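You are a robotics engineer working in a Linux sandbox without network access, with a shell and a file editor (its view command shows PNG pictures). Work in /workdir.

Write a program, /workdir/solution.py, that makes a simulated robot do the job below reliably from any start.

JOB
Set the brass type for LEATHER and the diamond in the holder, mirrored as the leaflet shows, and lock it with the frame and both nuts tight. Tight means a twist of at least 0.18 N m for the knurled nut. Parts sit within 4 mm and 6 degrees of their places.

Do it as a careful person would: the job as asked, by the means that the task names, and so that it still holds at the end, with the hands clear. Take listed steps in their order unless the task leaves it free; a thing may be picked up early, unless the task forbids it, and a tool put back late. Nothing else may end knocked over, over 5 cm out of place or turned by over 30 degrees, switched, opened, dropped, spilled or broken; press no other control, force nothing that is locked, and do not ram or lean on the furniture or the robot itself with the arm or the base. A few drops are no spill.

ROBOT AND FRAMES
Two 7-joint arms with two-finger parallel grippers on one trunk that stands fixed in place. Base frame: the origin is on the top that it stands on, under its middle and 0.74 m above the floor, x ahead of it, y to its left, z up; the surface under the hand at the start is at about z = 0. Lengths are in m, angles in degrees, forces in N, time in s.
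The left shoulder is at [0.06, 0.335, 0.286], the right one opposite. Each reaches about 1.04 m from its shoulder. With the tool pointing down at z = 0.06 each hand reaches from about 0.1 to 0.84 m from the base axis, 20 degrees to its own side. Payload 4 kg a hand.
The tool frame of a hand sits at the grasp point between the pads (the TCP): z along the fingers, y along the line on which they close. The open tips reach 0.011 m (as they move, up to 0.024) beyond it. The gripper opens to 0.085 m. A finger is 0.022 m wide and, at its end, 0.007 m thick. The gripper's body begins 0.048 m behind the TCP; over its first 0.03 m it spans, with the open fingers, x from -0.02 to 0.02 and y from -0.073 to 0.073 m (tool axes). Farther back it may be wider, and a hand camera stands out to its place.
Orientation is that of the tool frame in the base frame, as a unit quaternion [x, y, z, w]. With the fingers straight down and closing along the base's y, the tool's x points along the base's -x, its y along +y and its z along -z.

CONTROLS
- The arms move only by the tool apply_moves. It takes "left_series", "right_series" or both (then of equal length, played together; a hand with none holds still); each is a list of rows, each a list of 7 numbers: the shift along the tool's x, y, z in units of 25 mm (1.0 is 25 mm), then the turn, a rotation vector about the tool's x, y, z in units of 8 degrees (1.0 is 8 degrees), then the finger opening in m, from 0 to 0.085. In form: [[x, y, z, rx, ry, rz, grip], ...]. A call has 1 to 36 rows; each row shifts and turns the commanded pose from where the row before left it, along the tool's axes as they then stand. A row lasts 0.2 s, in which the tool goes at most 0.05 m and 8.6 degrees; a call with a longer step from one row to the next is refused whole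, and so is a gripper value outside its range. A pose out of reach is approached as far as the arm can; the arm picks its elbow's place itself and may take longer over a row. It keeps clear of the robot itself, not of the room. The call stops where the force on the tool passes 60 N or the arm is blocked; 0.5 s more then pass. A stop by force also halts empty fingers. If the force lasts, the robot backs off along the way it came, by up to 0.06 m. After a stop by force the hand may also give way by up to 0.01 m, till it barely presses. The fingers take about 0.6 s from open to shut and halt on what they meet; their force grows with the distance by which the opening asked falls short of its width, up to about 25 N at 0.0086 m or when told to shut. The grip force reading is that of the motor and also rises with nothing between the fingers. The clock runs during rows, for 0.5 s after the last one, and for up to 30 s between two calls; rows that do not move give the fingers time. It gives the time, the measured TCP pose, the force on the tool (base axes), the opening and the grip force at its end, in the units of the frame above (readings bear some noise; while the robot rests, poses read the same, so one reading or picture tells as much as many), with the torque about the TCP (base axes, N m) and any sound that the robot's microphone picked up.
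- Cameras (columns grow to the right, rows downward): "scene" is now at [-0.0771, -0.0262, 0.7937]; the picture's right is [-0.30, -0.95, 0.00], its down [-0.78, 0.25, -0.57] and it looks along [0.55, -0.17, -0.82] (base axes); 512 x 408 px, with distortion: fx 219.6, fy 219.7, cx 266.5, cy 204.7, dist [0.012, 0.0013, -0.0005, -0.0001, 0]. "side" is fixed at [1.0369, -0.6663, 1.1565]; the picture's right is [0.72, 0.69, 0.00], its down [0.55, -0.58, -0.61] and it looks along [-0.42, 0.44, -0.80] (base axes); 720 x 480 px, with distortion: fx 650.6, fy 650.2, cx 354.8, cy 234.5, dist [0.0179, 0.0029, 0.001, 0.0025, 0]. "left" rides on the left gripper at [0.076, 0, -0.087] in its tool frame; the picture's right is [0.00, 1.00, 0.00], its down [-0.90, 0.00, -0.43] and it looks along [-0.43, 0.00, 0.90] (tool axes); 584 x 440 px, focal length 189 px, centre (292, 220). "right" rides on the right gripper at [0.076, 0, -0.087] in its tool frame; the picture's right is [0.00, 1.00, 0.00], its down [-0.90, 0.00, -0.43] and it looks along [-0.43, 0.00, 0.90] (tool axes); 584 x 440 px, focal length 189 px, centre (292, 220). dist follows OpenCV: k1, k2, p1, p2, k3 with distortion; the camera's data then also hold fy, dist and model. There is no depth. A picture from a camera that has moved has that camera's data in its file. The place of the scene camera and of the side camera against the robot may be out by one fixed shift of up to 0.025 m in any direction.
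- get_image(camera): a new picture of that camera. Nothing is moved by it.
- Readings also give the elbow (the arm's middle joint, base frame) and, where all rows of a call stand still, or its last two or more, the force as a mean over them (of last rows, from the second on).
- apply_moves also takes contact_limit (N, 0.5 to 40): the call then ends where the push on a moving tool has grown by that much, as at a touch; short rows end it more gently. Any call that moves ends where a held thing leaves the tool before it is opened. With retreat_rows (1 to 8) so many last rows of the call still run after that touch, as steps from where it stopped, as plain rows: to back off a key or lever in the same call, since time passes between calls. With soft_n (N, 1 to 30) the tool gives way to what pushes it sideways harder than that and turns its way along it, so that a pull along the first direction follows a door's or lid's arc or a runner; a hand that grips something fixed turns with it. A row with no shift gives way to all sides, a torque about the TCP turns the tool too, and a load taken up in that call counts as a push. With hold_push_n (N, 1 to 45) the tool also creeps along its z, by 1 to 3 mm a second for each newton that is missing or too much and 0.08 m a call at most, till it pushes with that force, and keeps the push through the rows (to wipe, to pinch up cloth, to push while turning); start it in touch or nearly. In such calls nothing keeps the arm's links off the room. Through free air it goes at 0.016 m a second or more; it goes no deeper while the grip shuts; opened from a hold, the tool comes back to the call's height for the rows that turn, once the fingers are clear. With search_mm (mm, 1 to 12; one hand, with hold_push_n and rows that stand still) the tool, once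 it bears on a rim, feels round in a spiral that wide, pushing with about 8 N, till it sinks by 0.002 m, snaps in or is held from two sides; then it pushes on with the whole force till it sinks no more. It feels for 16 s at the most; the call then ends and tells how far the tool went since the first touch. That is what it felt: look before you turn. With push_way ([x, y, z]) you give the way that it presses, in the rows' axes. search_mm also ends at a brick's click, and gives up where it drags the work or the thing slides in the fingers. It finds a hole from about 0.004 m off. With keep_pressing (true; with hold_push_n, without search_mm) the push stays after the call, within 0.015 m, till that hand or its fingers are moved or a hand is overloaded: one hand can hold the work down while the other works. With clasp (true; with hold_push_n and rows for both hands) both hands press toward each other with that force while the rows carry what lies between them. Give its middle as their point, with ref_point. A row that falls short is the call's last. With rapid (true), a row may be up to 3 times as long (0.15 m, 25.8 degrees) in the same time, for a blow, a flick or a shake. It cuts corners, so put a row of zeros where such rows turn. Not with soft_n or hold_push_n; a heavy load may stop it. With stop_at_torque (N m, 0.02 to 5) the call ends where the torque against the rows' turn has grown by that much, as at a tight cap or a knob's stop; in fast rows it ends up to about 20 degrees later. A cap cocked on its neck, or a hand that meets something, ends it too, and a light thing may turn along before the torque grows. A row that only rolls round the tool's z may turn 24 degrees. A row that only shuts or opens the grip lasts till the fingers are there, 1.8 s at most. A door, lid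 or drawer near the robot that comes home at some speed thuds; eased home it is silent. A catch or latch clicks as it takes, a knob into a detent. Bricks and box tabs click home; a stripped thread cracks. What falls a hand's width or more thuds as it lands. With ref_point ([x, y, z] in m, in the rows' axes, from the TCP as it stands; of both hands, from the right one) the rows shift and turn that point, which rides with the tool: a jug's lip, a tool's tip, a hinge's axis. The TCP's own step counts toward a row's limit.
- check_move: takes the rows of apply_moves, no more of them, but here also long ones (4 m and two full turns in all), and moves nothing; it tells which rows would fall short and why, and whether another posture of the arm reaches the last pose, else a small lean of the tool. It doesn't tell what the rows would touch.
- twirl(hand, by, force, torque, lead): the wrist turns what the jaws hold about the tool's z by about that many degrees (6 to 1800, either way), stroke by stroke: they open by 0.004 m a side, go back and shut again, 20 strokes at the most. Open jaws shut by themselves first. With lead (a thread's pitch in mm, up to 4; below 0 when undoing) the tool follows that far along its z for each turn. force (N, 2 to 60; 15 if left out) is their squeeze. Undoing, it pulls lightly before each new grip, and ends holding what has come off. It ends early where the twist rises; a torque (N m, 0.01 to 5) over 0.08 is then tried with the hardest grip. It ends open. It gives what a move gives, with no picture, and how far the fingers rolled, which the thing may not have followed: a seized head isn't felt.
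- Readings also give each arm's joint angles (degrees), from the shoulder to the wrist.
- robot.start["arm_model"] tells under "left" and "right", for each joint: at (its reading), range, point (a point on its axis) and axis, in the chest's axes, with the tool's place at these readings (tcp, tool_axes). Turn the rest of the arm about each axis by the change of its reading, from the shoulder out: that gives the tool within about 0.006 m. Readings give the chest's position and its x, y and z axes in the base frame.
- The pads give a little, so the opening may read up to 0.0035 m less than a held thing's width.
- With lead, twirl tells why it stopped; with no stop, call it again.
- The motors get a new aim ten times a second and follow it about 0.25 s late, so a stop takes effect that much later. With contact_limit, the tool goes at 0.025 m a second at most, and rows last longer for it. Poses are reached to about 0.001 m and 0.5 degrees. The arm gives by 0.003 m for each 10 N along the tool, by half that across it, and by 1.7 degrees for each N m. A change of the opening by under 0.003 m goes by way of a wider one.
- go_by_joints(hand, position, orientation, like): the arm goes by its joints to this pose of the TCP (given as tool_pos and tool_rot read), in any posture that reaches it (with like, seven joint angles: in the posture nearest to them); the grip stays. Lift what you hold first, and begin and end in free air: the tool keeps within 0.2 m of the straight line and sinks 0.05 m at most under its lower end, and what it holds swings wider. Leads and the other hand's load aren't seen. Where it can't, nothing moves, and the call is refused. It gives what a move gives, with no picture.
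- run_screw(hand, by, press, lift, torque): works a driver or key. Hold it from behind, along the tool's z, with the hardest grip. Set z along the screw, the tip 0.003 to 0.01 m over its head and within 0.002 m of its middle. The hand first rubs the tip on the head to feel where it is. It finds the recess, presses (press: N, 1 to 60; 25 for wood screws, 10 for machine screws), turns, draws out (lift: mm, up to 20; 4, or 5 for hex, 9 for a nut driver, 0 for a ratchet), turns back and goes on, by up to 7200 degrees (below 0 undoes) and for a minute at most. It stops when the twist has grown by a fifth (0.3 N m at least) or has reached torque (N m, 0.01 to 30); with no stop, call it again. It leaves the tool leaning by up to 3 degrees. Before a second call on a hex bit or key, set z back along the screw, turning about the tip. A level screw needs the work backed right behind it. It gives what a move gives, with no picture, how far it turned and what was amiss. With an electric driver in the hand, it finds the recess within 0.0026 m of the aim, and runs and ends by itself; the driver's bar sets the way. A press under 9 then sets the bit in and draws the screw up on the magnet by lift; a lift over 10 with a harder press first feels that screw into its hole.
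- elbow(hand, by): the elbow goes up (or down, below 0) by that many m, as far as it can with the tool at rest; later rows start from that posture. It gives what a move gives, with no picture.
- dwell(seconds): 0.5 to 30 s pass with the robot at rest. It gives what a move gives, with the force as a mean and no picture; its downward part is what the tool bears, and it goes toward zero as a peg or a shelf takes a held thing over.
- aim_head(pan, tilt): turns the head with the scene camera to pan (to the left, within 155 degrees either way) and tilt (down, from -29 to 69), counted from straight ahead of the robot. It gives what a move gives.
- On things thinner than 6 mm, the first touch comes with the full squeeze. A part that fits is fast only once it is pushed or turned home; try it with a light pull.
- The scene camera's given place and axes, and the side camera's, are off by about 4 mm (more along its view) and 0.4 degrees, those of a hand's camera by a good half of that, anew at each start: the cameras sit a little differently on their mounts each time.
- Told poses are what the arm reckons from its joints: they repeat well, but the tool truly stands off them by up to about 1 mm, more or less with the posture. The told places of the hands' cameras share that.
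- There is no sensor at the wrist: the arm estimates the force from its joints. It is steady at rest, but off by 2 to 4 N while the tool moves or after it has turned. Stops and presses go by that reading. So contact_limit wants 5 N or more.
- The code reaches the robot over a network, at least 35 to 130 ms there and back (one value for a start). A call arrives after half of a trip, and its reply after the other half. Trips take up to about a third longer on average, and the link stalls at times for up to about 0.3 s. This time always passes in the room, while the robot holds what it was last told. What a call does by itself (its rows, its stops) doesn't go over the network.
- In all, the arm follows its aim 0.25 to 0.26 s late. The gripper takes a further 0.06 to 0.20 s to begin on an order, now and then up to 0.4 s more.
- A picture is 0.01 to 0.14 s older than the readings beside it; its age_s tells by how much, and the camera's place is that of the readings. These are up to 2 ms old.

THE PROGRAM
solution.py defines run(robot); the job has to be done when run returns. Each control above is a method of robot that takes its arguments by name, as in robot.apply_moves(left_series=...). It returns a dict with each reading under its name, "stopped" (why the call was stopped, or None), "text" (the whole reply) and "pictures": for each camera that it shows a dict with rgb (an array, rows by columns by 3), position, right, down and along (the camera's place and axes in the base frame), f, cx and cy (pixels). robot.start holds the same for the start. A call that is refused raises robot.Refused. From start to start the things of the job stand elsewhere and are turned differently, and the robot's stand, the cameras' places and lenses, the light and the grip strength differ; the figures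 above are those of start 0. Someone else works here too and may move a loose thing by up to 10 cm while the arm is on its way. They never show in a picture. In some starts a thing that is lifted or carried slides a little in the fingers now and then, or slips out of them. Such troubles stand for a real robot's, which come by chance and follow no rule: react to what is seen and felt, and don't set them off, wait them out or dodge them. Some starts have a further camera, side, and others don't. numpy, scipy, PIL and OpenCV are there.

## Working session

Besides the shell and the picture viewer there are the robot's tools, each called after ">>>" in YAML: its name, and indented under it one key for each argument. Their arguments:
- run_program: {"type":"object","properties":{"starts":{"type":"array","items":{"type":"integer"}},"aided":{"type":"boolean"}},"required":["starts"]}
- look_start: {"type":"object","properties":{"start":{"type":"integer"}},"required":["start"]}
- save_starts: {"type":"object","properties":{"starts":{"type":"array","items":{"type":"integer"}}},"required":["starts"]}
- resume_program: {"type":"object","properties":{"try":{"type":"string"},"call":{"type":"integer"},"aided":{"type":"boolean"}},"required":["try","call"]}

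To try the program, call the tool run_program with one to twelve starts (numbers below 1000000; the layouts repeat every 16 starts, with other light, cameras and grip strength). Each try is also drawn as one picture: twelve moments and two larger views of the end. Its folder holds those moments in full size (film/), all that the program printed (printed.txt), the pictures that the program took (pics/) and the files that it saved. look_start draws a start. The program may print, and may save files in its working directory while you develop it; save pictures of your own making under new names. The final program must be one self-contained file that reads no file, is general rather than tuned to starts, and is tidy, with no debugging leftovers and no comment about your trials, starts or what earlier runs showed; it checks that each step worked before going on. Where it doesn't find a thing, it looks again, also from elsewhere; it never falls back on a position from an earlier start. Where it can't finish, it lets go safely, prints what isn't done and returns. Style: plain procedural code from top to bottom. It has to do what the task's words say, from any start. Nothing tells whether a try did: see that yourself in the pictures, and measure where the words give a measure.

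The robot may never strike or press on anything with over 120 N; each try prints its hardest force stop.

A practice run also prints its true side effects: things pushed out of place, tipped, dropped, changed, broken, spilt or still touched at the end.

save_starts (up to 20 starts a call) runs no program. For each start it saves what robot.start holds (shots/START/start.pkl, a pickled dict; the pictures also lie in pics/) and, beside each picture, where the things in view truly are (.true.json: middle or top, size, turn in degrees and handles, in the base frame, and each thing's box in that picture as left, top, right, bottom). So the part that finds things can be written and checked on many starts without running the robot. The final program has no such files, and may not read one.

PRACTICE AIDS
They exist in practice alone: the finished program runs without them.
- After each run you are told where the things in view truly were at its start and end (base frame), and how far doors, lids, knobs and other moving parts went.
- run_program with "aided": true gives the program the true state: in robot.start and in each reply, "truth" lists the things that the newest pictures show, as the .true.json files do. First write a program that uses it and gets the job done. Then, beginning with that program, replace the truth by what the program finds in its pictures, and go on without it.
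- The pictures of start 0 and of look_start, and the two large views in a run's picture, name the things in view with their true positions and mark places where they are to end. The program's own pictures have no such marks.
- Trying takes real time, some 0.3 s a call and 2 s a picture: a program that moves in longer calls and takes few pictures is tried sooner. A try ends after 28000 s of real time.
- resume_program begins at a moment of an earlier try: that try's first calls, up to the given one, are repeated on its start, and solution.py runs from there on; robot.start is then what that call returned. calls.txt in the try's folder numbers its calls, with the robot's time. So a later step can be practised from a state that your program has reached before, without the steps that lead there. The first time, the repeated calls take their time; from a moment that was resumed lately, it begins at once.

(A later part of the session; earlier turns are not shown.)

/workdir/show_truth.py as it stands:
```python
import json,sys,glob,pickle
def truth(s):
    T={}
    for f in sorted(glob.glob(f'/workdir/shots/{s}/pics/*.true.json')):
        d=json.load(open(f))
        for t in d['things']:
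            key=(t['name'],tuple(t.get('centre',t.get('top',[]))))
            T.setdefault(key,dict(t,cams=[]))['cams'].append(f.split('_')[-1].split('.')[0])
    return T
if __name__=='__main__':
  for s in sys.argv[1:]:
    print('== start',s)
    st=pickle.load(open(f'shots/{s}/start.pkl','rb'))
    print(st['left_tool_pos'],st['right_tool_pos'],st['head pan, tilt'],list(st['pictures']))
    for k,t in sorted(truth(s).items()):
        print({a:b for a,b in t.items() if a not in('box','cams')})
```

```bash
cd /workdir; for f in dev/env.py dev/lib0.py dev/kin0.py dev/t_room.py; do echo "### $f"; cat $f; done
```

```text
### dev/env.py
import sys,glob,pickle,os,time
sys.path.insert(0,'/workdir');sys.path.insert(0,'/workdir/dev')
from PIL import Image
for _f in sorted(glob.glob('/workdir/src/*.py')): exec(compile(open(_f).read(),_f,'exec'))
np.set_printoptions(precision=3,suppress=True,linewidth=170)
def pic(f):
    r=pickle.load(open(f,'rb'));return list(r['pictures'].values())[0]
def start_views(s):
    st=pickle.load(open(f'/workdir/shots/{s}/start.pkl','rb'));V={}
    for k,p in st['pictures'].items():
        v=make_view(p)
        if k in HANDS:
            tool=np.array(st[k+'_tool_pos']),Rotation.from_quat(st[k+'_tool_rot']).as_matrix()
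            v['free']=~hull_mask(v,[place(tool,c) for c in hand_hulls(0.085)],7)
        v['table']=table_colour(v,table_colour(v));V[k]=v
    return st,V
def save(im,f='/tmp/m0.png'): Image.fromarray(np.clip(im,0,255).astype(np.uint8)).save(f)
def grid(ims,n):
    ims=list(ims)+[np.zeros_like(ims[0])]*(-len(ims)%n)
    return np.vstack([np.hstack(ims[i:i+n]) for i in range(0,len(ims),n)])
### dev/lib0.py
import numpy as np, pickle, time
from scipy.spatial.transform import Rotation as Rot
CAM_P=np.array([0.076,0,-0.087])
S={}
def upd(r):
    S['r']=r
    return r
def pose(h):
    r=S['r']
    return np.array(r[h+'_tool_pos']),Rot.from_quat(r[h+'_tool_rot']).as_matrix()
def down(yaw):
    return Rot.from_euler('z',yaw,degrees=True).as_matrix()@np.diag([-1.,1,-1])
def rows_to(p0,R0,p1,R1,g,step=0.045,astep=8.0,nmin=1):
    rv=Rot.from_matrix(R0.T@R1).as_rotvec()
    n=int(max(nmin,np.ceil(np.linalg.norm(p1-p0)/step),np.ceil(np.degrees(np.linalg.norm(rv))/astep)))
    rows=[];R=R0
    for i in range(n):
        d=R.T@(p1-p0)/n
        rows.append([*(d/0.025),*(np.degrees(rv)/n/8),g])
        R=R@Rot.from_rotvec(rv/n).as_matrix()
    return [[float(x) for x in r] for r in rows]
def move(robot,h,p,R,g,step=0.045,**kw):
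    p0,R0=pose(h)
    rows=rows_to(p0,R0,np.array(p,float),R,g,step)
    for i in range(0,len(rows),36):
        r=upd(robot.apply_moves(**{h+'_series':rows[i:i+36]},**kw))
        if r['stopped']: print('STOP',r['stopped']);break
    p1,R1=pose(h)
    print('move',h,np.round(p,4),'err',np.round((p1-p)*1000,1),round(np.degrees(Rot.from_matrix(R1.T@R).magnitude()),2),'t',r['time_s'],r[h+'_joint angles'])
    return r
def look_R(cam_along,cam_right):
    a=np.array(cam_along,float);a/=np.linalg.norm(a)
    r=np.array(cam_right,float);r-=a*(r@a);r/=np.linalg.norm(r)
    d=np.cross(a,r)
    C=np.array([[0,1,0],[-0.9039,0,-0.4277],[-0.4277,0,0.9039]]).T
    return np.array([r,d,a]).T@C.T
def snap(robot,cam,name):
    r=robot.get_image(camera=cam)
    pickle.dump(r,open(f'{name}.pkl','wb'))
    return r
_LOG=open('log.txt','w')
def print(*a):
    _LOG.write(' '.join(str(x) for x in a)+'\n');_LOG.flush()
### dev/kin0.py
SH={'left':np.array([0.06,0.335,0.2856]),'right':np.array([0.06,-0.335,0.2856])}
SG={'left':np.array([-1,1,1,1,1,1,1.]),'right':np.array([1,1,-1,1,-1,1,-1.])}
L1,L2,L3=0.4208,0.3143,0.3095
LO=np.array([-175,-126,-175,2,-175,-117,-175.]);HI=np.array([175,126,175,145,175,117,175.])
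FLIP=np.diag([-1.,-1,1])
def rz(a):
    a=np.asarray(a,float);c,s=np.cos(a),np.sin(a);o=np.zeros_like(a)
    return np.stack([np.stack([c,-s,o],-1),np.stack([s,c,o],-1),np.stack([o,o,o+1],-1)],-2)
def ry(a):
    a=np.asarray(a,float);c,s=np.cos(a),np.sin(a);o=np.zeros_like(a)
    return np.stack([np.stack([c,o,s],-1),np.stack([o,o+1,o],-1),np.stack([-s,o,c],-1)],-2)
def fk(h,q):
    a=np.radians(np.asarray(q,float)*SG[h])
    R=rz(a[...,0])@ry(a[...,1]);E=SH[h]+L1*R[...,2]
    R=R@rz(a[...,2])@ry(a[...,3]);W=E+L2*R[...,2]
    R=R@rz(a[...,4])@ry(a[...,5])@rz(a[...,6])@FLIP
    return E,W,W+L3*R[...,2],R
def wrap(a): return (a+180)%360-180
def swivel(h,q):
    E,W,_,_=fk(h,q);u=W-SH[h];u/=np.linalg.norm(u)
    up=np.array([0,0,1.])-u*u[2];up/=np.linalg.norm(up);s=np.cross(up,u)
    return float(np.degrees(np.arctan2((E-SH[h])@s,(E-SH[h])@up)))
def ik(h,p,R,sw):
    sw=np.radians(np.atleast_1d(sw).astype(float))
    W=p-L3*R[:,2];u=W-SH[h];d=np.linalg.norm(u);u=u/d
    if d>L1+L2-1e-4: return np.zeros((0,7))
    up=np.array([0,0,1.])-u*u[2];up/=np.linalg.norm(up);s=np.cross(up,u)
    al=(L1*L1-L2*L2+d*d)/(2*d);r=np.sqrt(max(L1*L1-al*al,0))
    e=(al*u+r*(np.cos(sw)[:,None]*up+np.sin(sw)[:,None]*s))
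    f=(u*d-e)/L2;e=e/L1
    out=[]
    for b in(1,-1):
        a1=np.arctan2(b*e[:,1],b*e[:,0]);a2=b*np.arccos(np.clip(e[:,2],-1,1))
        M=rz(a1)@ry(a2);g=np.einsum('nji,nj->ni',M,f)
        a3=np.arctan2(g[:,1],g[:,0]);a4=np.arccos(np.clip(g[:,2],-1,1))
        N=np.swapaxes(M@rz(a3)@ry(a4),1,2)@R@FLIP
        for c in(1,-1):
            a5=np.arctan2(c*N[:,1,2],c*N[:,0,2]);a6=c*np.arccos(np.clip(N[:,2,2],-1,1));a7=np.arctan2(c*N[:,2,1],-c*N[:,2,0])
            out.append(np.degrees(np.stack([a1,a2,a3,a4,a5,a6,a7],1))*SG[h])
    q=np.concatenate(out)
    return q[np.all((q>LO)&(q<HI),1)]
def joints(h): return np.array(S['r'][h+'_joint angles'])
def goj(robot,h,p,R,sw=0,q=None):
    p=np.array(p,float)
    if q is None:
        Q=ik(h,p,R,sw)
        if not len(Q): print('no ik',p);return None
        q=Q[np.argmin(np.abs(Q-joints(h)).sum(1))]
    t0=S['r']['time_s']
    try:
        r=upd(robot.go_by_joints(hand=h,position=[float(x) for x in p],orientation=[float(x) for x in Rot.from_matrix(R).as_quat()],like=[float(x) for x in q]))
    except robot.Refused as e:
        print('REFUSED',e);return None
    p1,R1=pose(h)
    print('goj',h,np.round(p,3),'err',np.round((p1-p)*1000,1),round(np.degrees(Rot.from_matrix(R1.T@R).magnitude()),2),'dt',round(r['time_s']-t0,1),'want',q.round(0),'got',r[h+'_joint angles'],'sw',round(swivel(h,joints(h)),1),r['stopped'])
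    return r
### dev/t_room.py
from env import *
from show_truth import truth
for s in range(32):
    st,V=start_views(s);T={k[0]:v for k,v in truth(s).items()}
    views=[V[k] for k in('scene','left','right')];t=time.time()
    h=match_pattern(views,HOLDER_PATTERN,(0.45,0),0.5,0.006,range(0,180,6))
    l=match_pattern(views,LEAFLET_PATTERN,h[1:3],0.45,0.006,[h[3]+a+b for a in(0,180) for b in range(-20,21,4)])
    L=T['leaflet'];Lp=flat_pose(*L['centre'][:2],0,L['yaw']);e=local(Lp,[l[1],l[2],0])+[0,0.0965,0]
    hp=flat_pose(h[1],h[2],0,h[3]+(180 if abs((l[3]-h[3]+180)%360-180)>90 else 0))
    cells=level_grid(h[1:3],1.0,0.01);look,cnt=top_view([V['scene']],'table',0,cells)
    n,lab,stats,_=cv2.connectedComponentsWithStats(cv2.morphologyEx((look>0.5).astype(np.uint8),cv2.MORPH_OPEN,np.ones((4,4))))
    P=local(hp,cells[lab==1+stats[1:,4].argmax()])
    print(s,np.array(h),round(l[0],2),'leaf err',(e[:2]*1000).round(),(l[3]-L['yaw']+180)%360-180,'in holder',local(hp,[l[1],l[2],0])[:2],'table',P.min(0)[:2],P.max(0)[:2],round(time.time()-t,1))
```

View /workdir/start0/pics/000_scene.png

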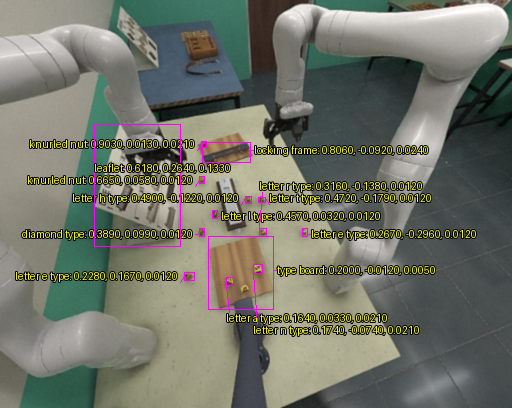

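```bash
cd /workdir; ls runs/004_start0 runs/005_start0 runs/005_start0/pics runs/007_start0; cat dev/vis0.py dev/meas_holder.py show_truth.py dev/mont.py; cat dev/e3.py | head -60
```

```text
runs/004_start0:
calls.txt
film
film.png
leaf0.pkl
leaf1.pkl
leaf5.pkl
leaf6.pkl
leaf7.pkl
leaf8.pkl
pics
printed.txt
solution.py

runs/005_start0:
calls.txt
f0.pkl
film
film.png
h0.pkl
h1.pkl
h2.pkl
h3.pkl
h4.pkl
h5.pkl
h6.pkl
n0.pkl
n1.pkl
pics
printed.txt
r0.pkl
r1.pkl
solution.py

runs/005_start0/pics:
000_left.json
000_left.png
000_right.json
000_right.png
000_scene.json
000_scene.png
000_side.json
000_side.png
004_right.json
004_right.png
006_right.json
006_right.png
008_right.json
008_right.png
011_right.json
011_right.png
013_right.json
013_right.png
016_right.json
016_right.png
018_right.json
018_right.png
024_right.json
024_right.png
026_right.json
026_right.png
030_right.json
030_right.png
032_right.json
032_right.png
037_right.json
037_right.png

runs/007_start0:
c0.pkl
c1.pkl
c2.pkl
c3.pkl
c4.pkl
c5.pkl
c6.pkl
calls.txt
d0.pkl
d1.pkl
d2.pkl
d3.pkl
d4.pkl
d5.pkl
d6.pkl
film
film.png
log.txt
pics
printed.txt
solution.py
w0.pkl
w20.pkl
w30.pkl
w44.pkl
w60.pkl
import numpy as np,cv2,pickle
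def load(f):
    r=pickle.load(open(f,'rb'));return list(r['pictures'].values())[0]
def proj(c,P):
    d=np.asarray(P,float)-c['position'];z=d@c['along']
    x=d@c['right']/z;y=d@c['down']/z
    if 'dist' in c:
        k1,k2,p1,p2,k3=c['dist'];r2=x*x+y*y;g=1+k1*r2+k2*r2*r2+k3*r2**3
        x,y=x*g+2*p1*x*y+p2*(r2+2*x*x),y*g+p1*(r2+2*y*y)+2*p2*x*y
    return np.stack([c['cx']+c['f']*x,c['cy']+c.get('fy',c['f'])*y],-1)
def ray(c,u,v):
    return c['along']+(u-c['cx'])/c['f']*c['right']+(v-c['cy'])/c['f']*c['down']
def ortho(c,o,ex,ey,w,h,res):
    u=(np.arange(w)-(w-1)/2)*res;v=-(np.arange(h)-(h-1)/2)*res
    P=np.array(o)+u[None,:,None]*np.array(ex)+v[:,None,None]*np.array(ey)
    uv=proj(c,P).astype(np.float32)-0.5
    return cv2.remap(c['rgb'],uv[...,0],uv[...,1],cv2.INTER_CUBIC)
from scipy.spatial.transform import Rotation as Rot
from scipy.optimize import least_squares
from scipy.ndimage import map_coordinates
def adj(c,k):
    A=np.array([c['right'],c['down'],c['along']]).T
    B=A@Rot.from_rotvec(k[3:6]).as_matrix()
    return dict(c,position=c['position']+A@k[:3],right=B[:,0],down=B[:,1],along=B[:,2])
def find_edges(c,P,T,reach,sign=None):
    uv=proj(c,P);t=proj(c,P+T*1e-4)-uv;t/=np.linalg.norm(t,axis=1)[:,None]+1e-12
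    n=np.stack([t[:,1],-t[:,0]],1)
    s=np.arange(-reach-1,reach+1.01,0.25)
    g=cv2.GaussianBlur(c['rgb'].astype(np.float32),(0,0),0.6)
    prof=0
    for a in(-1.5,-.5,.5,1.5):
        q=(uv[:,None]+s[None,:,None]*n[:,None]+a*t[:,None]-0.5).astype(np.float32)
        prof=prof+cv2.remap(g,q[...,0],q[...,1],cv2.INTER_CUBIC,borderMode=cv2.BORDER_REPLICATE)/4
    d=np.linalg.norm(prof[:,4:]-prof[:,:-4],axis=2);s=s[2:-2]
    i=np.clip(d.argmax(1),1,len(s)-2);r=np.arange(len(i))
    a,b,e=d[r,i-1],d[r,i],d[r,i+1]
    off=s[i]+0.25*np.clip(0.5*(a-e)/np.minimum(a-2*b+e,-1e-6),-1,1)
    ok=(b>12)&(np.abs(off)<reach)&(uv[:,0]>4)&(uv[:,0]<580)&(uv[:,1]>4)&(uv[:,1]<436)
    return uv+off[:,None]*n,n,ok
def draw(c,P,k=2,col=(255,0,0),im=None):
    if im is None: im=cv2.resize(c['rgb'],None,fx=k,fy=k,interpolation=cv2.INTER_CUBIC)
    for u,v in proj(c,P)*k:
        if 0<=u<im.shape[1] and 0<=v<im.shape[0]: im[int(v),int(u)]=col
    return im
import sys;sys.path.insert(0,'dev')
from vis0 import *
from PIL import Image
np.set_printoptions(precision=2,suppress=True,linewidth=150)
d=sys.argv[1]
cams=[load(f'{d}/d{k}.pkl') for k in range(7)]
cams+=[load(f'runs/005_start0/h{k}.pkl') for k in (1,2,3,4,6)]
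G=np.mean([c['rgb'].max(2) for c in cams],0)<60
G=cv2.dilate(G.astype(np.uint8),np.ones((9,9)))>0
names='x y yaw ma mb mz sa sb wa wb wz seam'.split()
x0=np.array([float(sys.argv[2]),float(sys.argv[3]),float(sys.argv[4]),125,23.5,34,72.5,13,130,39,12,79,2,0,0,0,0,0.])
def model(x):
    X,Y,yaw,ma,mb,mz,sa,sb,wa,wb,wz,seam=x[:12]
    P=[];T=[];N=[];K=[]
    def seg(a,b,n,out,k):
        a=np.array(a,float);b=np.array(b,float)
        for t in (np.arange(n)+1)/(n+1): P.append(a+(b-a)*t);T.append((b-a)/np.linalg.norm(b-a));N.append(out);K.append(k)
    for s in(1,-1):
        seg((-ma,s*mb,mz),(ma,s*mb,mz),30,(0,s,0),0);seg((s*ma,-mb,mz),(s*ma,mb,mz),10,(s,0,0),0)
        seg((-sa,s*sb,mz),(sa,s*sb,mz),20,(0,-s,0),1);seg((s*sa,-sb,mz),(s*sa,sb,mz),8,(-s,0,0),1)
        seg((-wa,s*wb,wz),(wa,s*wb,wz),30,(0,s,0),2)
        seg((-wa,s*wb,0),(wa,s*wb,0),30,(0,-s,0),3)
        seg((s*wa,-wb,0),(s*wa,-15,0),4,(-s,0,0),3);seg((s*wa,wb,0),(s*wa,15,0),4,(-s,0,0),3)
    R=Rot.from_euler('z',yaw,degrees=True).as_matrix()
    return (np.array(P)@R.T+[X,Y,0])/1000,np.array(T)@R.T,np.array(N)@R.T,np.array(K)
def kk(x): return np.r_[x[12:15]/1000,np.radians(x[15:18])]
x=x0.copy()
for reach in(6,4,3,2,2,1.5):
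    P,T,N,K=model(x);obs=[]
    for c in cams:
        c2=adj(c,kk(x));m,n,ok=find_edges(c2,P,T,reach)
        v=c2['position']-P;v/=np.linalg.norm(v,axis=1)[:,None]
        ok&=((v*N).sum(1)<np.where(K==3,-0.3,0.0))|(K==1)
        ok&=~G[np.clip(m[:,1].astype(int),0,439),np.clip(m[:,0].astype(int),0,583)]
        obs.append((m,n,ok))
    def res(x):
        P=model(x)[0]
        return np.concatenate([((proj(adj(c,kk(x)),P)-m)*n).sum(1)[ok] for c,(m,n,ok) in zip(cams,obs)]+[(x-x0)*0.05])
    r=least_squares(res,x,loss='cauchy',f_scale=reach/8);x=r.x
    print(dict(zip(names,x.round(2).tolist())),x[12:],np.median(np.abs(r.fun)))
ims=[]
for c,(m,n,ok) in list(zip(cams,obs))[:6]:
    ims.append(draw(adj(c,kk(x)),model(x)[0][ok],2)[:700,200:1000])
Image.fromarray(np.vstack([np.hstack(ims[:2]),np.hstack(ims[2:4])])).save('/tmp/m0.png')

pickle.dump(x,open('/tmp/x.pkl','wb'))
c0=np.array([x[0],x[1],0])/1000
A=lambda n:adj(load(n),kk(x))
o=[ortho(A('runs/005_start0/h5.pkl'),c0+[-0.1,0,0.04],[1,0,0],[0,0,1],700,500,1e-4),
ortho(A('runs/005_start0/h3.pkl'),c0+[-0.1,0,x[5]/1000],[1,0,0],[0,1,0],700,500,1e-4),
ortho(A('runs/005_start0/h5.pkl'),c0+[-0.05,x[7]/1000,0.04],[1,0,0],[0,0,1],700,500,1e-4),
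ortho(A('runs/005_start0/n1.pkl'),[0.665,0.058,0.01],[0.707,-0.707,0],[0,0,1],700,500,1e-4)]
for im in o:
    im[::50,::5]=(255,0,0);im[::5,::50]=(255,0,0)
Image.fromarray(np.vstack([np.hstack(o[:2]),np.hstack(o[2:])])).save('/tmp/m0.png')
import json,sys,glob,pickle
def truth(s):
    T={}
    for f in sorted(glob.glob(f'/workdir/shots/{s}/pics/*.true.json')):
        d=json.load(open(f))
        for t in d['things']:
            key=(t['name'],tuple(t.get('centre',t.get('top',[]))))
            T.setdefault(key,dict(t,cams=[]))['cams'].append(f.split('_')[-1].split('.')[0])
    return T
if __name__=='__main__':
  for s in sys.argv[1:]:
    print('== start',s)
    st=pickle.load(open(f'shots/{s}/start.pkl','rb'))
    print(st['left_tool_pos'],st['right_tool_pos'],st['head pan, tilt'],list(st['pictures']))
    for k,t in sorted(truth(s).items()):
        print({a:b for a,b in t.items() if a not in('box','cams')})
import pickle,sys
from PIL import Image
def load(f):
    r=pickle.load(open(f,'rb'));return list(r['pictures'].values())[0]
if __name__=='__main__':
    d=sys.argv[1];names=sys.argv[2:];n=3 if len(names)>4 else 2
    W=Image.new('RGB',(584*n,440*((len(names)+n-1)//n)))
    for i,f in enumerate(names):
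        W.paste(Image.fromarray(load(f'{d}/{f}.pkl')['rgb']).rotate(180),((i%n)*584,(i//n)*440))
    W.save('/tmp/m0.png')
def gob(robot,h,p,R):
    Q=ik(h,np.array(p,float),R,np.arange(-40,41,10))
    Q=Q[(Q[:,1]>-30)&(Q[:,5]>0)]
    if not len(Q): print('no ik',p);return None
    q=Q[np.argmin(np.abs(Q-joints(h)).max(1)+[abs(swivel(h,q)) for q in Q])]
    return goj(robot,h,p,R,q=q)
def camat(robot,h,target,along,right,d,name):
    R=look_R(along,right);a=np.array(along,float);a/=np.linalg.norm(a)
    p=np.array(target)-a*d-R@CAM_P
    if gob(robot,h,p,R): snap(robot,h,name)
def run(robot):
    upd(robot.start)
    t=time.time()
    r=goj(robot,'left',[0.30,0.28,0.45],down(0),-5)
    gob(robot,'right',[0.5,-0.05,0.25],down(83));snap(robot,'right','h0')
    gob(robot,'right',[0.5,-0.02,0.10],down(83));snap(robot,'right','h1')
    camat(robot,'right',[0.5,-0.03,0.02],[0,0,-1],[-1,0,0],0.17,'h2')
    camat(robot,'right',[0.43,-0.02,0.02],[0,0,-1],[-1,0,0],0.155,'h3')
    camat(robot,'right',[0.58,-0.04,0.02],[0,0,-1],[-1,0,0],0.155,'h4')
    camat(robot,'right',[0.5,-0.05,0.02],[0,1,-0.6],[-1,0,0],0.17,'h5')
    camat(robot,'right',[0.5,-0.05,0.02],[0,1,-1.5],[-1,0,0],0.17,'h6')
    gob(robot,'right',[0.5,-0.05,0.25],down(83))
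    gob(robot,'right',[0.316,-0.138,0.2],down(88))
    gob(robot,'right',[0.316,-0.138,0.045],down(92));snap(robot,'right','r0')
    gob(robot,'right',[0.316,-0.138,0.02],down(92));snap(robot,'right','r1')
    gob(robot,'right',[0.316,-0.138,0.2],down(92))
    gob(robot,'right',[0.665,0.058,0.2],down(60))
    gob(robot,'right',[0.665,0.058,0.04],down(60));snap(robot,'right','n0')
    camat(robot,'right',[0.665,0.058,0.012],[0.7,0.7,-0.5],[-0.7,0.7,0],0.14,'n1')
    gob(robot,'right',[0.6,-0.05,0.25],down(30))
    camat(robot,'right',[0.806,-0.092,0.024],[1,0.1,-1.2],[0,1,0],0.18,'f0')
    print('real',time.time()-t)
```

```bash
cd /workdir; python3 dev/mont.py runs/005_start0 h2 h5 r0 r1 n1 f0; cp /tmp/m0.png /tmp/m1.png; python3 dev/mont.py runs/004_start0 leaf0 leaf1 leaf5 leaf6 leaf7 leaf8
```

```text
(no output)
```

View /tmp/m1.png

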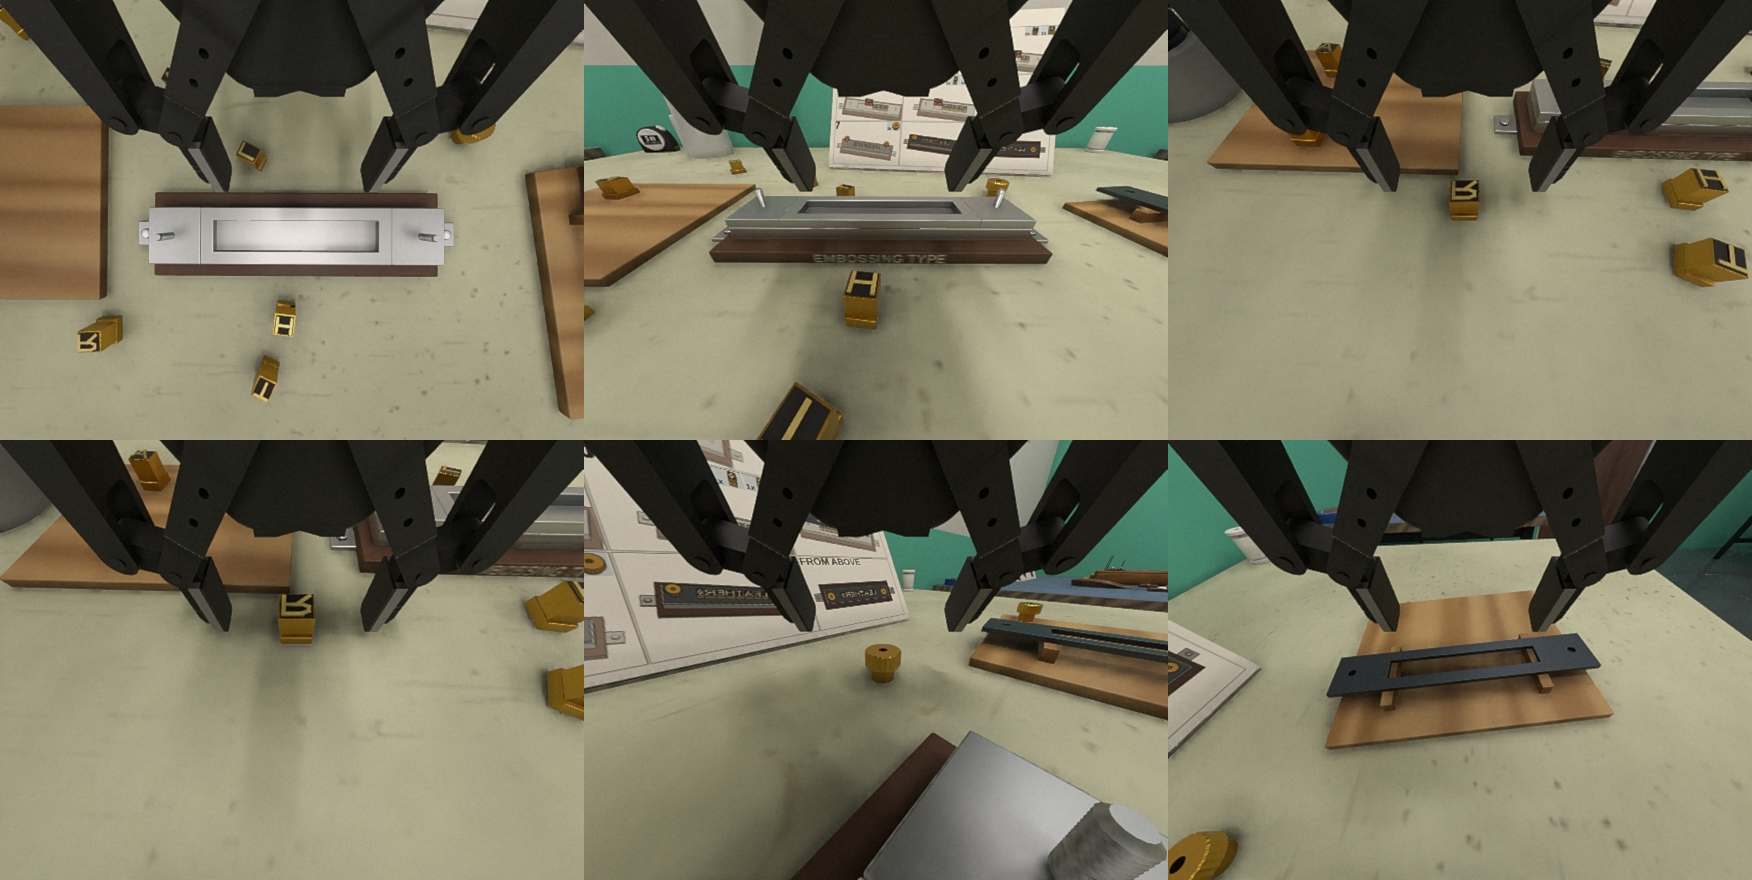

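View /tmp/m0.png

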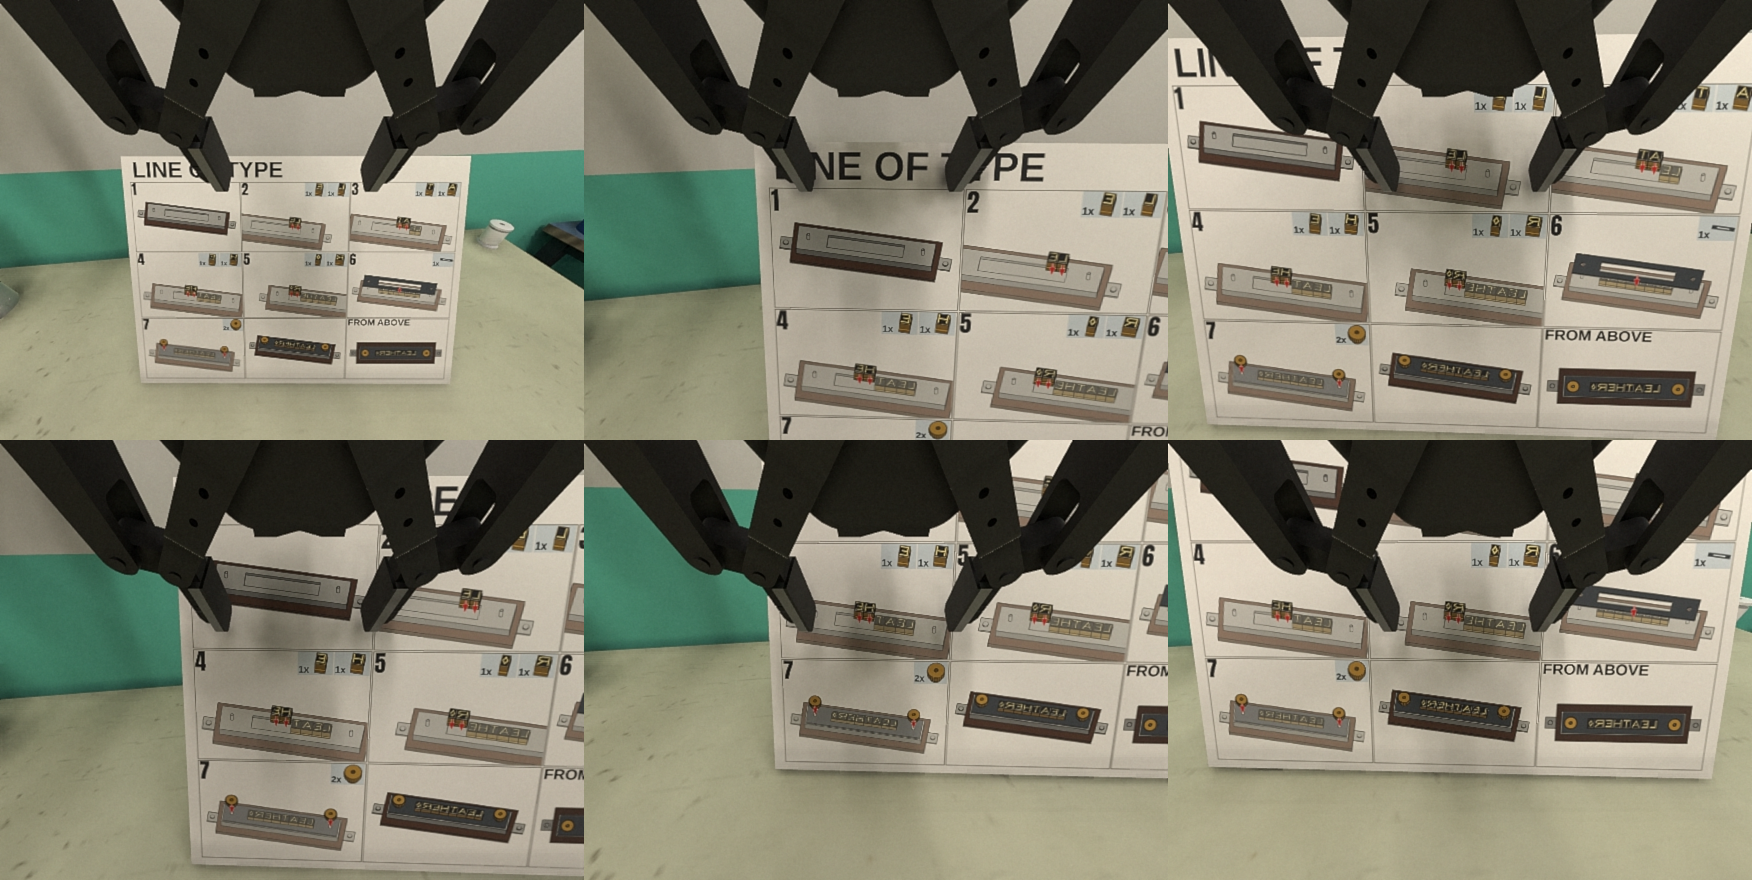

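```bash
cd /workdir; cat dev/e4.py; cut -c1-200 runs/007_start0/log.txt | head -70
```

```text
def gob(robot,h,p,R):
    Q=ik(h,np.array(p,float),R,np.arange(-40,41,10))
    Q=Q[(Q[:,1]>-30)&(Q[:,5]>0)]
    if not len(Q): print('no ik',p);return None
    q=Q[np.argmin(np.abs(Q-joints(h)).max(1)+[abs(swivel(h,q)) for q in Q])]
    return goj(robot,h,p,R,q=q)
def show(tag,p,R):
    p1,R1=pose('right');print(tag,np.round((p1-p)*1000,2),np.degrees(Rot.from_matrix(R1@R.T).as_rotvec()).round(2),S['r']['right_wrist_force'],S['r']['right_width'],S['r']['time_s'])
def run(robot):
    upd(robot.start)
    t=time.time();print(t)
    r=goj(robot,'left',[0.30,0.26,0.45],down(0),-5)
    gob(robot,'right',[0.5,-0.04,0.25],down(90))
    k=0
    for yaw,p in [(90,[0.5,0.03,0.1]),(135,[0.46,0.0,0.1]),(180,[0.47,-0.035,0.1]),(180,[0.5,-0.035,0.16]),(225,[0.47,-0.07,0.1]),(270,[0.5,-0.1,0.1]),(315,[0.53,-0.07,0.1])]:
        p=np.array(p);R=down(yaw)
        move(robot,'right',p,R,0.085);show('a',p,R)
        snap(robot,'right',f'c{k}');show('b',p,R)
        upd(robot.dwell(seconds=0.5));show('c',p,R)
        snap(robot,'right',f'd{k}');show('d',p,R);k+=1
    p=np.array([0.47,-0.035,0.1]);R=down(180)
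    move(robot,'right',p,R,0.085)
    for i in range(4):
        move(robot,'right',p,R,0.085);show('e',p,R)
    for i in range(8):
        upd(robot.apply_moves(right_series=[[0,0.2/25,0,0,0,0,0.085]]));show('f',p,R)
    for i in range(8):
        upd(robot.apply_moves(right_series=[[0,-0.2/25,0,0,0,0,0.085]]));show('g',p,R)
    for w in (0.06,0.044,0.03,0.02,0.0):
        upd(robot.apply_moves(right_series=[[0,0,0,0,0,0,w]]));show('w',p,R);snap(robot,'right',f'w{int(w*1000)}')
    print('real',time.time()-t,time.time())
1797985642.6786678
goj left [0.3  0.26 0.45] err [-0.2 -0.1  0.4] 0.34 dt 2.3 want [ -3.  -8. -16.  87.  -2. 101. 167.] got [-2.1, -8.1, -14.5, 87.2, -1.8, 100.5, 167.3] sw -4.3 None
goj right [ 0.5  -0.04  0.25] err [-0.1 -0.3 -0.6] 0.23 dt 13.9 want [  34.   32.    0.   72.   -0.   75. -124.] got [32.9, 32.2, -0.5, 73.1, 0.1, 74.8, -123.5] sw -0.3 None
move right [0.5  0.03 0.1 ] err [0.4 0.4 0.7] 0.41 t 17.7 [39.4, 45.9, 0.4, 76.4, -0.3, 57.4, -128.6]
a [0.4 0.4 0.7] [ 0.08 -0.24  0.32] [4.5, -2.7, 1.4] 0.0853 17.7
b [0.4 0.4 0.7] [ 0.08 -0.24  0.32] [4.5, -2.7, 1.4] 0.0853 17.7
c [0.4 0.4 0.9] [ 0.24 -0.24  0.32] [3.5, -1.9, 2.0] 0.0853 18.8
d [0.4 0.4 0.9] [ 0.24 -0.24  0.32] [3.5, -1.9, 2.0] 0.0853 18.8
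move right [0.46 0.   0.1 ] err [ 0.1 -0.   0. ] 0.26 t 20.6 [33.2, 41.2, -10.5, 87.8, 9.0, 51.8, -91.8]
a [ 0.1 -0.   0. ] [-0.26 -0.02 -0.03] [5.1, -2.5, 3.2] 0.0853 20.6
b [ 0.1 -0.   0. ] [-0.26 -0.02 -0.03] [5.1, -2.5, 3.2] 0.0853 20.6
c [ 0.2  0.2 -0.1] [-0.26 -0.02 -0.13] [4.6, -2.1, 3.4] 0.0853 21.7
d [ 0.2  0.2 -0.1] [-0.26 -0.02 -0.13] [4.6, -2.1, 3.4] 0.0853 21.7
move right [ 0.47  -0.035  0.1  ] err [-0.5 -0.3  0.1] 0.26 t 23.5 [22.3, 41.4, -22.0, 90.6, 18.5, 51.8, -50.6]
a [-0.5 -0.3  0.1] [-0.11  0.    0.23] [4.0, -2.5, 3.9] 0.0853 23.5
b [-0.5 -0.3  0.1] [-0.11  0.    0.23] [4.0, -2.5, 3.9] 0.0853 23.5
c [-0.4 -0.1  0.3] [-0.11  0.    0.  ] [4.3, -2.1, 4.1] 0.0853 24.6
d [-0.4 -0.1  0.3] [-0.11  0.    0.  ] [4.3, -2.1, 4.1] 0.0853 24.6
move right [ 0.5   -0.035  0.16 ] err [-0.3  0.   0.6] 0.16 t 25.6 [19.8, 39.8, -24.5, 80.8, 17.3, 63.2, -47.1]
a [-0.3  0.   0.6] [-0.11  0.11  0.  ] [4.8, -2.3, 4.1] 0.0853 25.6
b [-0.3  0.   0.6] [-0.11  0.11  0.  ] [4.8, -2.3, 4.1] 0.0853 25.6
c [-0.2  0.   0.2] [-0.11  0.11  0.  ] [4.9, -2.4, 4.1] 0.0853 26.7
d [-0.2  0.   0.2] [-0.11  0.11  0.  ] [4.9, -2.4, 4.1] 0.0853 26.7
move right [ 0.47 -0.07  0.1 ] err [ 0.1  0.2 -0.4] 0.41 t 28.6 [11.3, 42.1, -33.8, 94.7, 28.1, 51.7, -10.8]
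a [ 0.1  0.2 -0.4] [ 0.41 -0.08  0.03] [3.7, -2.5, 2.9] 0.0853 28.6
b [ 0.1  0.2 -0.4] [ 0.41 -0.08  0.03] [3.7, -2.5, 2.9] 0.0853 28.6
c [ 0.2  0.2 -0.8] [ 0.26 -0.02  0.03] [3.6, -2.5, 3.1] 0.0853 29.7
d [ 0.2  0.2 -0.8] [ 0.26 -0.02  0.03] [3.6, -2.5, 3.1] 0.0853 29.7
move right [ 0.5 -0.1  0.1] err [ 0.5 -0.5  0.1] 0.36 t 31.5 [0.7, 47.2, -45.8, 92.1, 38.4, 57.3, 31.4]
a [ 0.5 -0.5  0.1] [ 0.32 -0.16  0.  ] [2.9, -1.6, 2.2] 0.0853 31.5
b [ 0.5 -0.5  0.1] [ 0.32 -0.16  0.  ] [2.9, -1.6, 2.2] 0.0853 31.5
c [ 0.2 -0.6  0.1] [ 0.32 -0.16 -0.16] [3.1, -1.0, 3.0] 0.0853 32.6
d [ 0.2 -0.6  0.1] [ 0.32 -0.16 -0.16] [3.1, -1.0, 3.0] 0.0853 32.6
move right [ 0.53 -0.07  0.1 ] err [-0.3 -0.3 -0.2] 0.57 t 34.4 [1.3, 55.5, -55.0, 82.3, 47.2, 67.3, 72.1]
a [-0.3 -0.3 -0.2] [-0.42  0.18  0.33] [2.2, -0.9, 0.4] 0.0853 34.4
b [-0.3 -0.3 -0.2] [-0.42  0.18  0.33] [2.2, -0.9, 0.4] 0.0853 34.4
c [-0.2 -0.3  0.2] [-0.32  0.13  0.23] [2.3, -1.2, 0.9] 0.0853 35.5
d [-0.2 -0.3  0.2] [-0.32  0.13  0.23] [2.3, -1.2, 0.9] 0.0853 35.5
move right [ 0.47  -0.035  0.1  ] err [-0.2  0.7  0.6] 0.36 t 39.5 [21.8, 41.4, -22.5, 90.6, 18.6, 51.6, -50.8]
move right [ 0.47  -0.035  0.1  ] err [ 0.1 -0.2 -0.6] 0.47 t 40.2 [22.2, 41.6, -22.2, 90.3, 18.7, 52.0, -51.3]
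e [ 0.1 -0.2 -0.6] [-0.23  0.23 -0.34] [4.9, -2.7, 3.0] 0.0853 40.2
move right [ 0.47  -0.035  0.1  ] err [-0.5 -0.4  0.6] 0.51 t 41.1 [22.1, 41.1, -22.3, 91.1, 18.9, 51.2, -51.1]
e [-0.5 -0.4  0.6] [-0.   -0.46  0.23] [3.7, -3.2, 3.8] 0.0853 41.1
move right [ 0.47  -0.035  0.1  ] err [ 1.3  1.1 -0.2] 0.4 t 41.8 [21.8, 41.7, -22.5, 90.2, 18.5, 51.9, -50.5]
e [ 1.3  1.1 -0.2] [0.23 0.23 0.23] [5.3, -2.6, 3.2] 0.0853 41.8
move right [ 0.47  -0.035  0.1  ] err [-0.3 -1.1 -0.2] 0.41 t 42.6 [22.2, 41.4, -22.1, 90.6, 18.7, 51.9, -51.3]
e [-0.3 -1.1 -0.2] [-0.34  0.   -0.23] [5.1, -2.7, 3.5] 0.0853 42.6
f [-0.2 -0.8  0.1] [-0.34  0.   -0.23] [4.9, -3.0, 3.6] 0.0853 43.3
f [-0.2 -0.8  0.1] [-0.34  0.   -0.23] [4.7, -2.8, 3.3] 0.0853 44.0
f [-0.2 -0.8  0.1] [-0.34  0.   -0.23] [4.7, -2.7, 3.4] 0.0853 44.8
f [-0.5 -1.6 -0.1] [-0.34  0.   -0.23] [4.4, -2.8, 3.4] 0.0853 45.5
f [-0.5 -1.2 -0.2] [-0.34  0.   -0.23] [4.7, -2.8, 3.0] 0.0853 46.3
f [-0.6 -1.2 -0.2] [-0.34  0.   -0.23] [4.6, -2.7, 3.1] 0.0853 47.0
f [-0.8 -2.3 -0.2] [-0.34  0.   -0.23] [5.0, -2.0, 3.7] 0.0853 47.8
f [-0.7 -2.2 -0.1] [-0.34  0.   -0.23] [4.9, -2.3, 4.0] 0.0853 48.5
g [-0.7 -2.2 -0.2] [-0.34  0.   -0.23] [4.6, -2.4, 3.7] 0.0853 49.2
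g [-0.7 -2.2 -0.2] [-0.34  0.   -0.23] [4.6, -2.6, 3.2] 0.0853 50.0
g [-0.4 -1.2  0. ] [-0.34  0.   -0.23] [5.2, -2.9, 3.4] 0.0853 50.7
g [-0.6 -1.3 -0.2] [-0.34  0.   -0.23] [5.6, -3.1, 3.6] 0.0853 51.5
g [-0.5 -1.3 -0.1] [-0.34  0.   -0.23] [5.5, -3.0, 3.9] 0.0853 52.2
g [-0.5 -1.3 -0.1] [-0.34  0.   -0.23] [5.9, -2.8, 4.0] 0.0853 53.0
g [-0.5 -1.3 -0.1] [-0.34  0.   -0.23] [5.7, -2.6, 4.2] 0.0853 53.7
g [-0.5 -1.3 -0.1] [-0.34  0.   -0.23] [5.9, -2.7, 3.8] 0.0853 54.4
w [-0.2 -0.4 -0.1] [-0.34  0.   -0.23] [5.2, -3.3, 4.3] 0.0601 55.6
w [-0.2 -0.4 -0.2] [-0.34  0.   -0.23] [5.2, -3.3, 4.4] 0.044 56.6
w [-0.2 -0.4 -0.2] [-0.34  0.   -0.23] [5.3, -3.4, 4.3] 0.0301 57.6
w [-0.2 -0.4 -0.3] [-0.34  0.   -0.23] [5.4, -3.6, 4.4] 0.0201 58.5
w [-0.2 -0.4 -0.3] [-0.34  0.   -0.23] [5.6, -3.6, 4.2] 0.0 59.7
real 66.54620242118835 1797985709.224872
```

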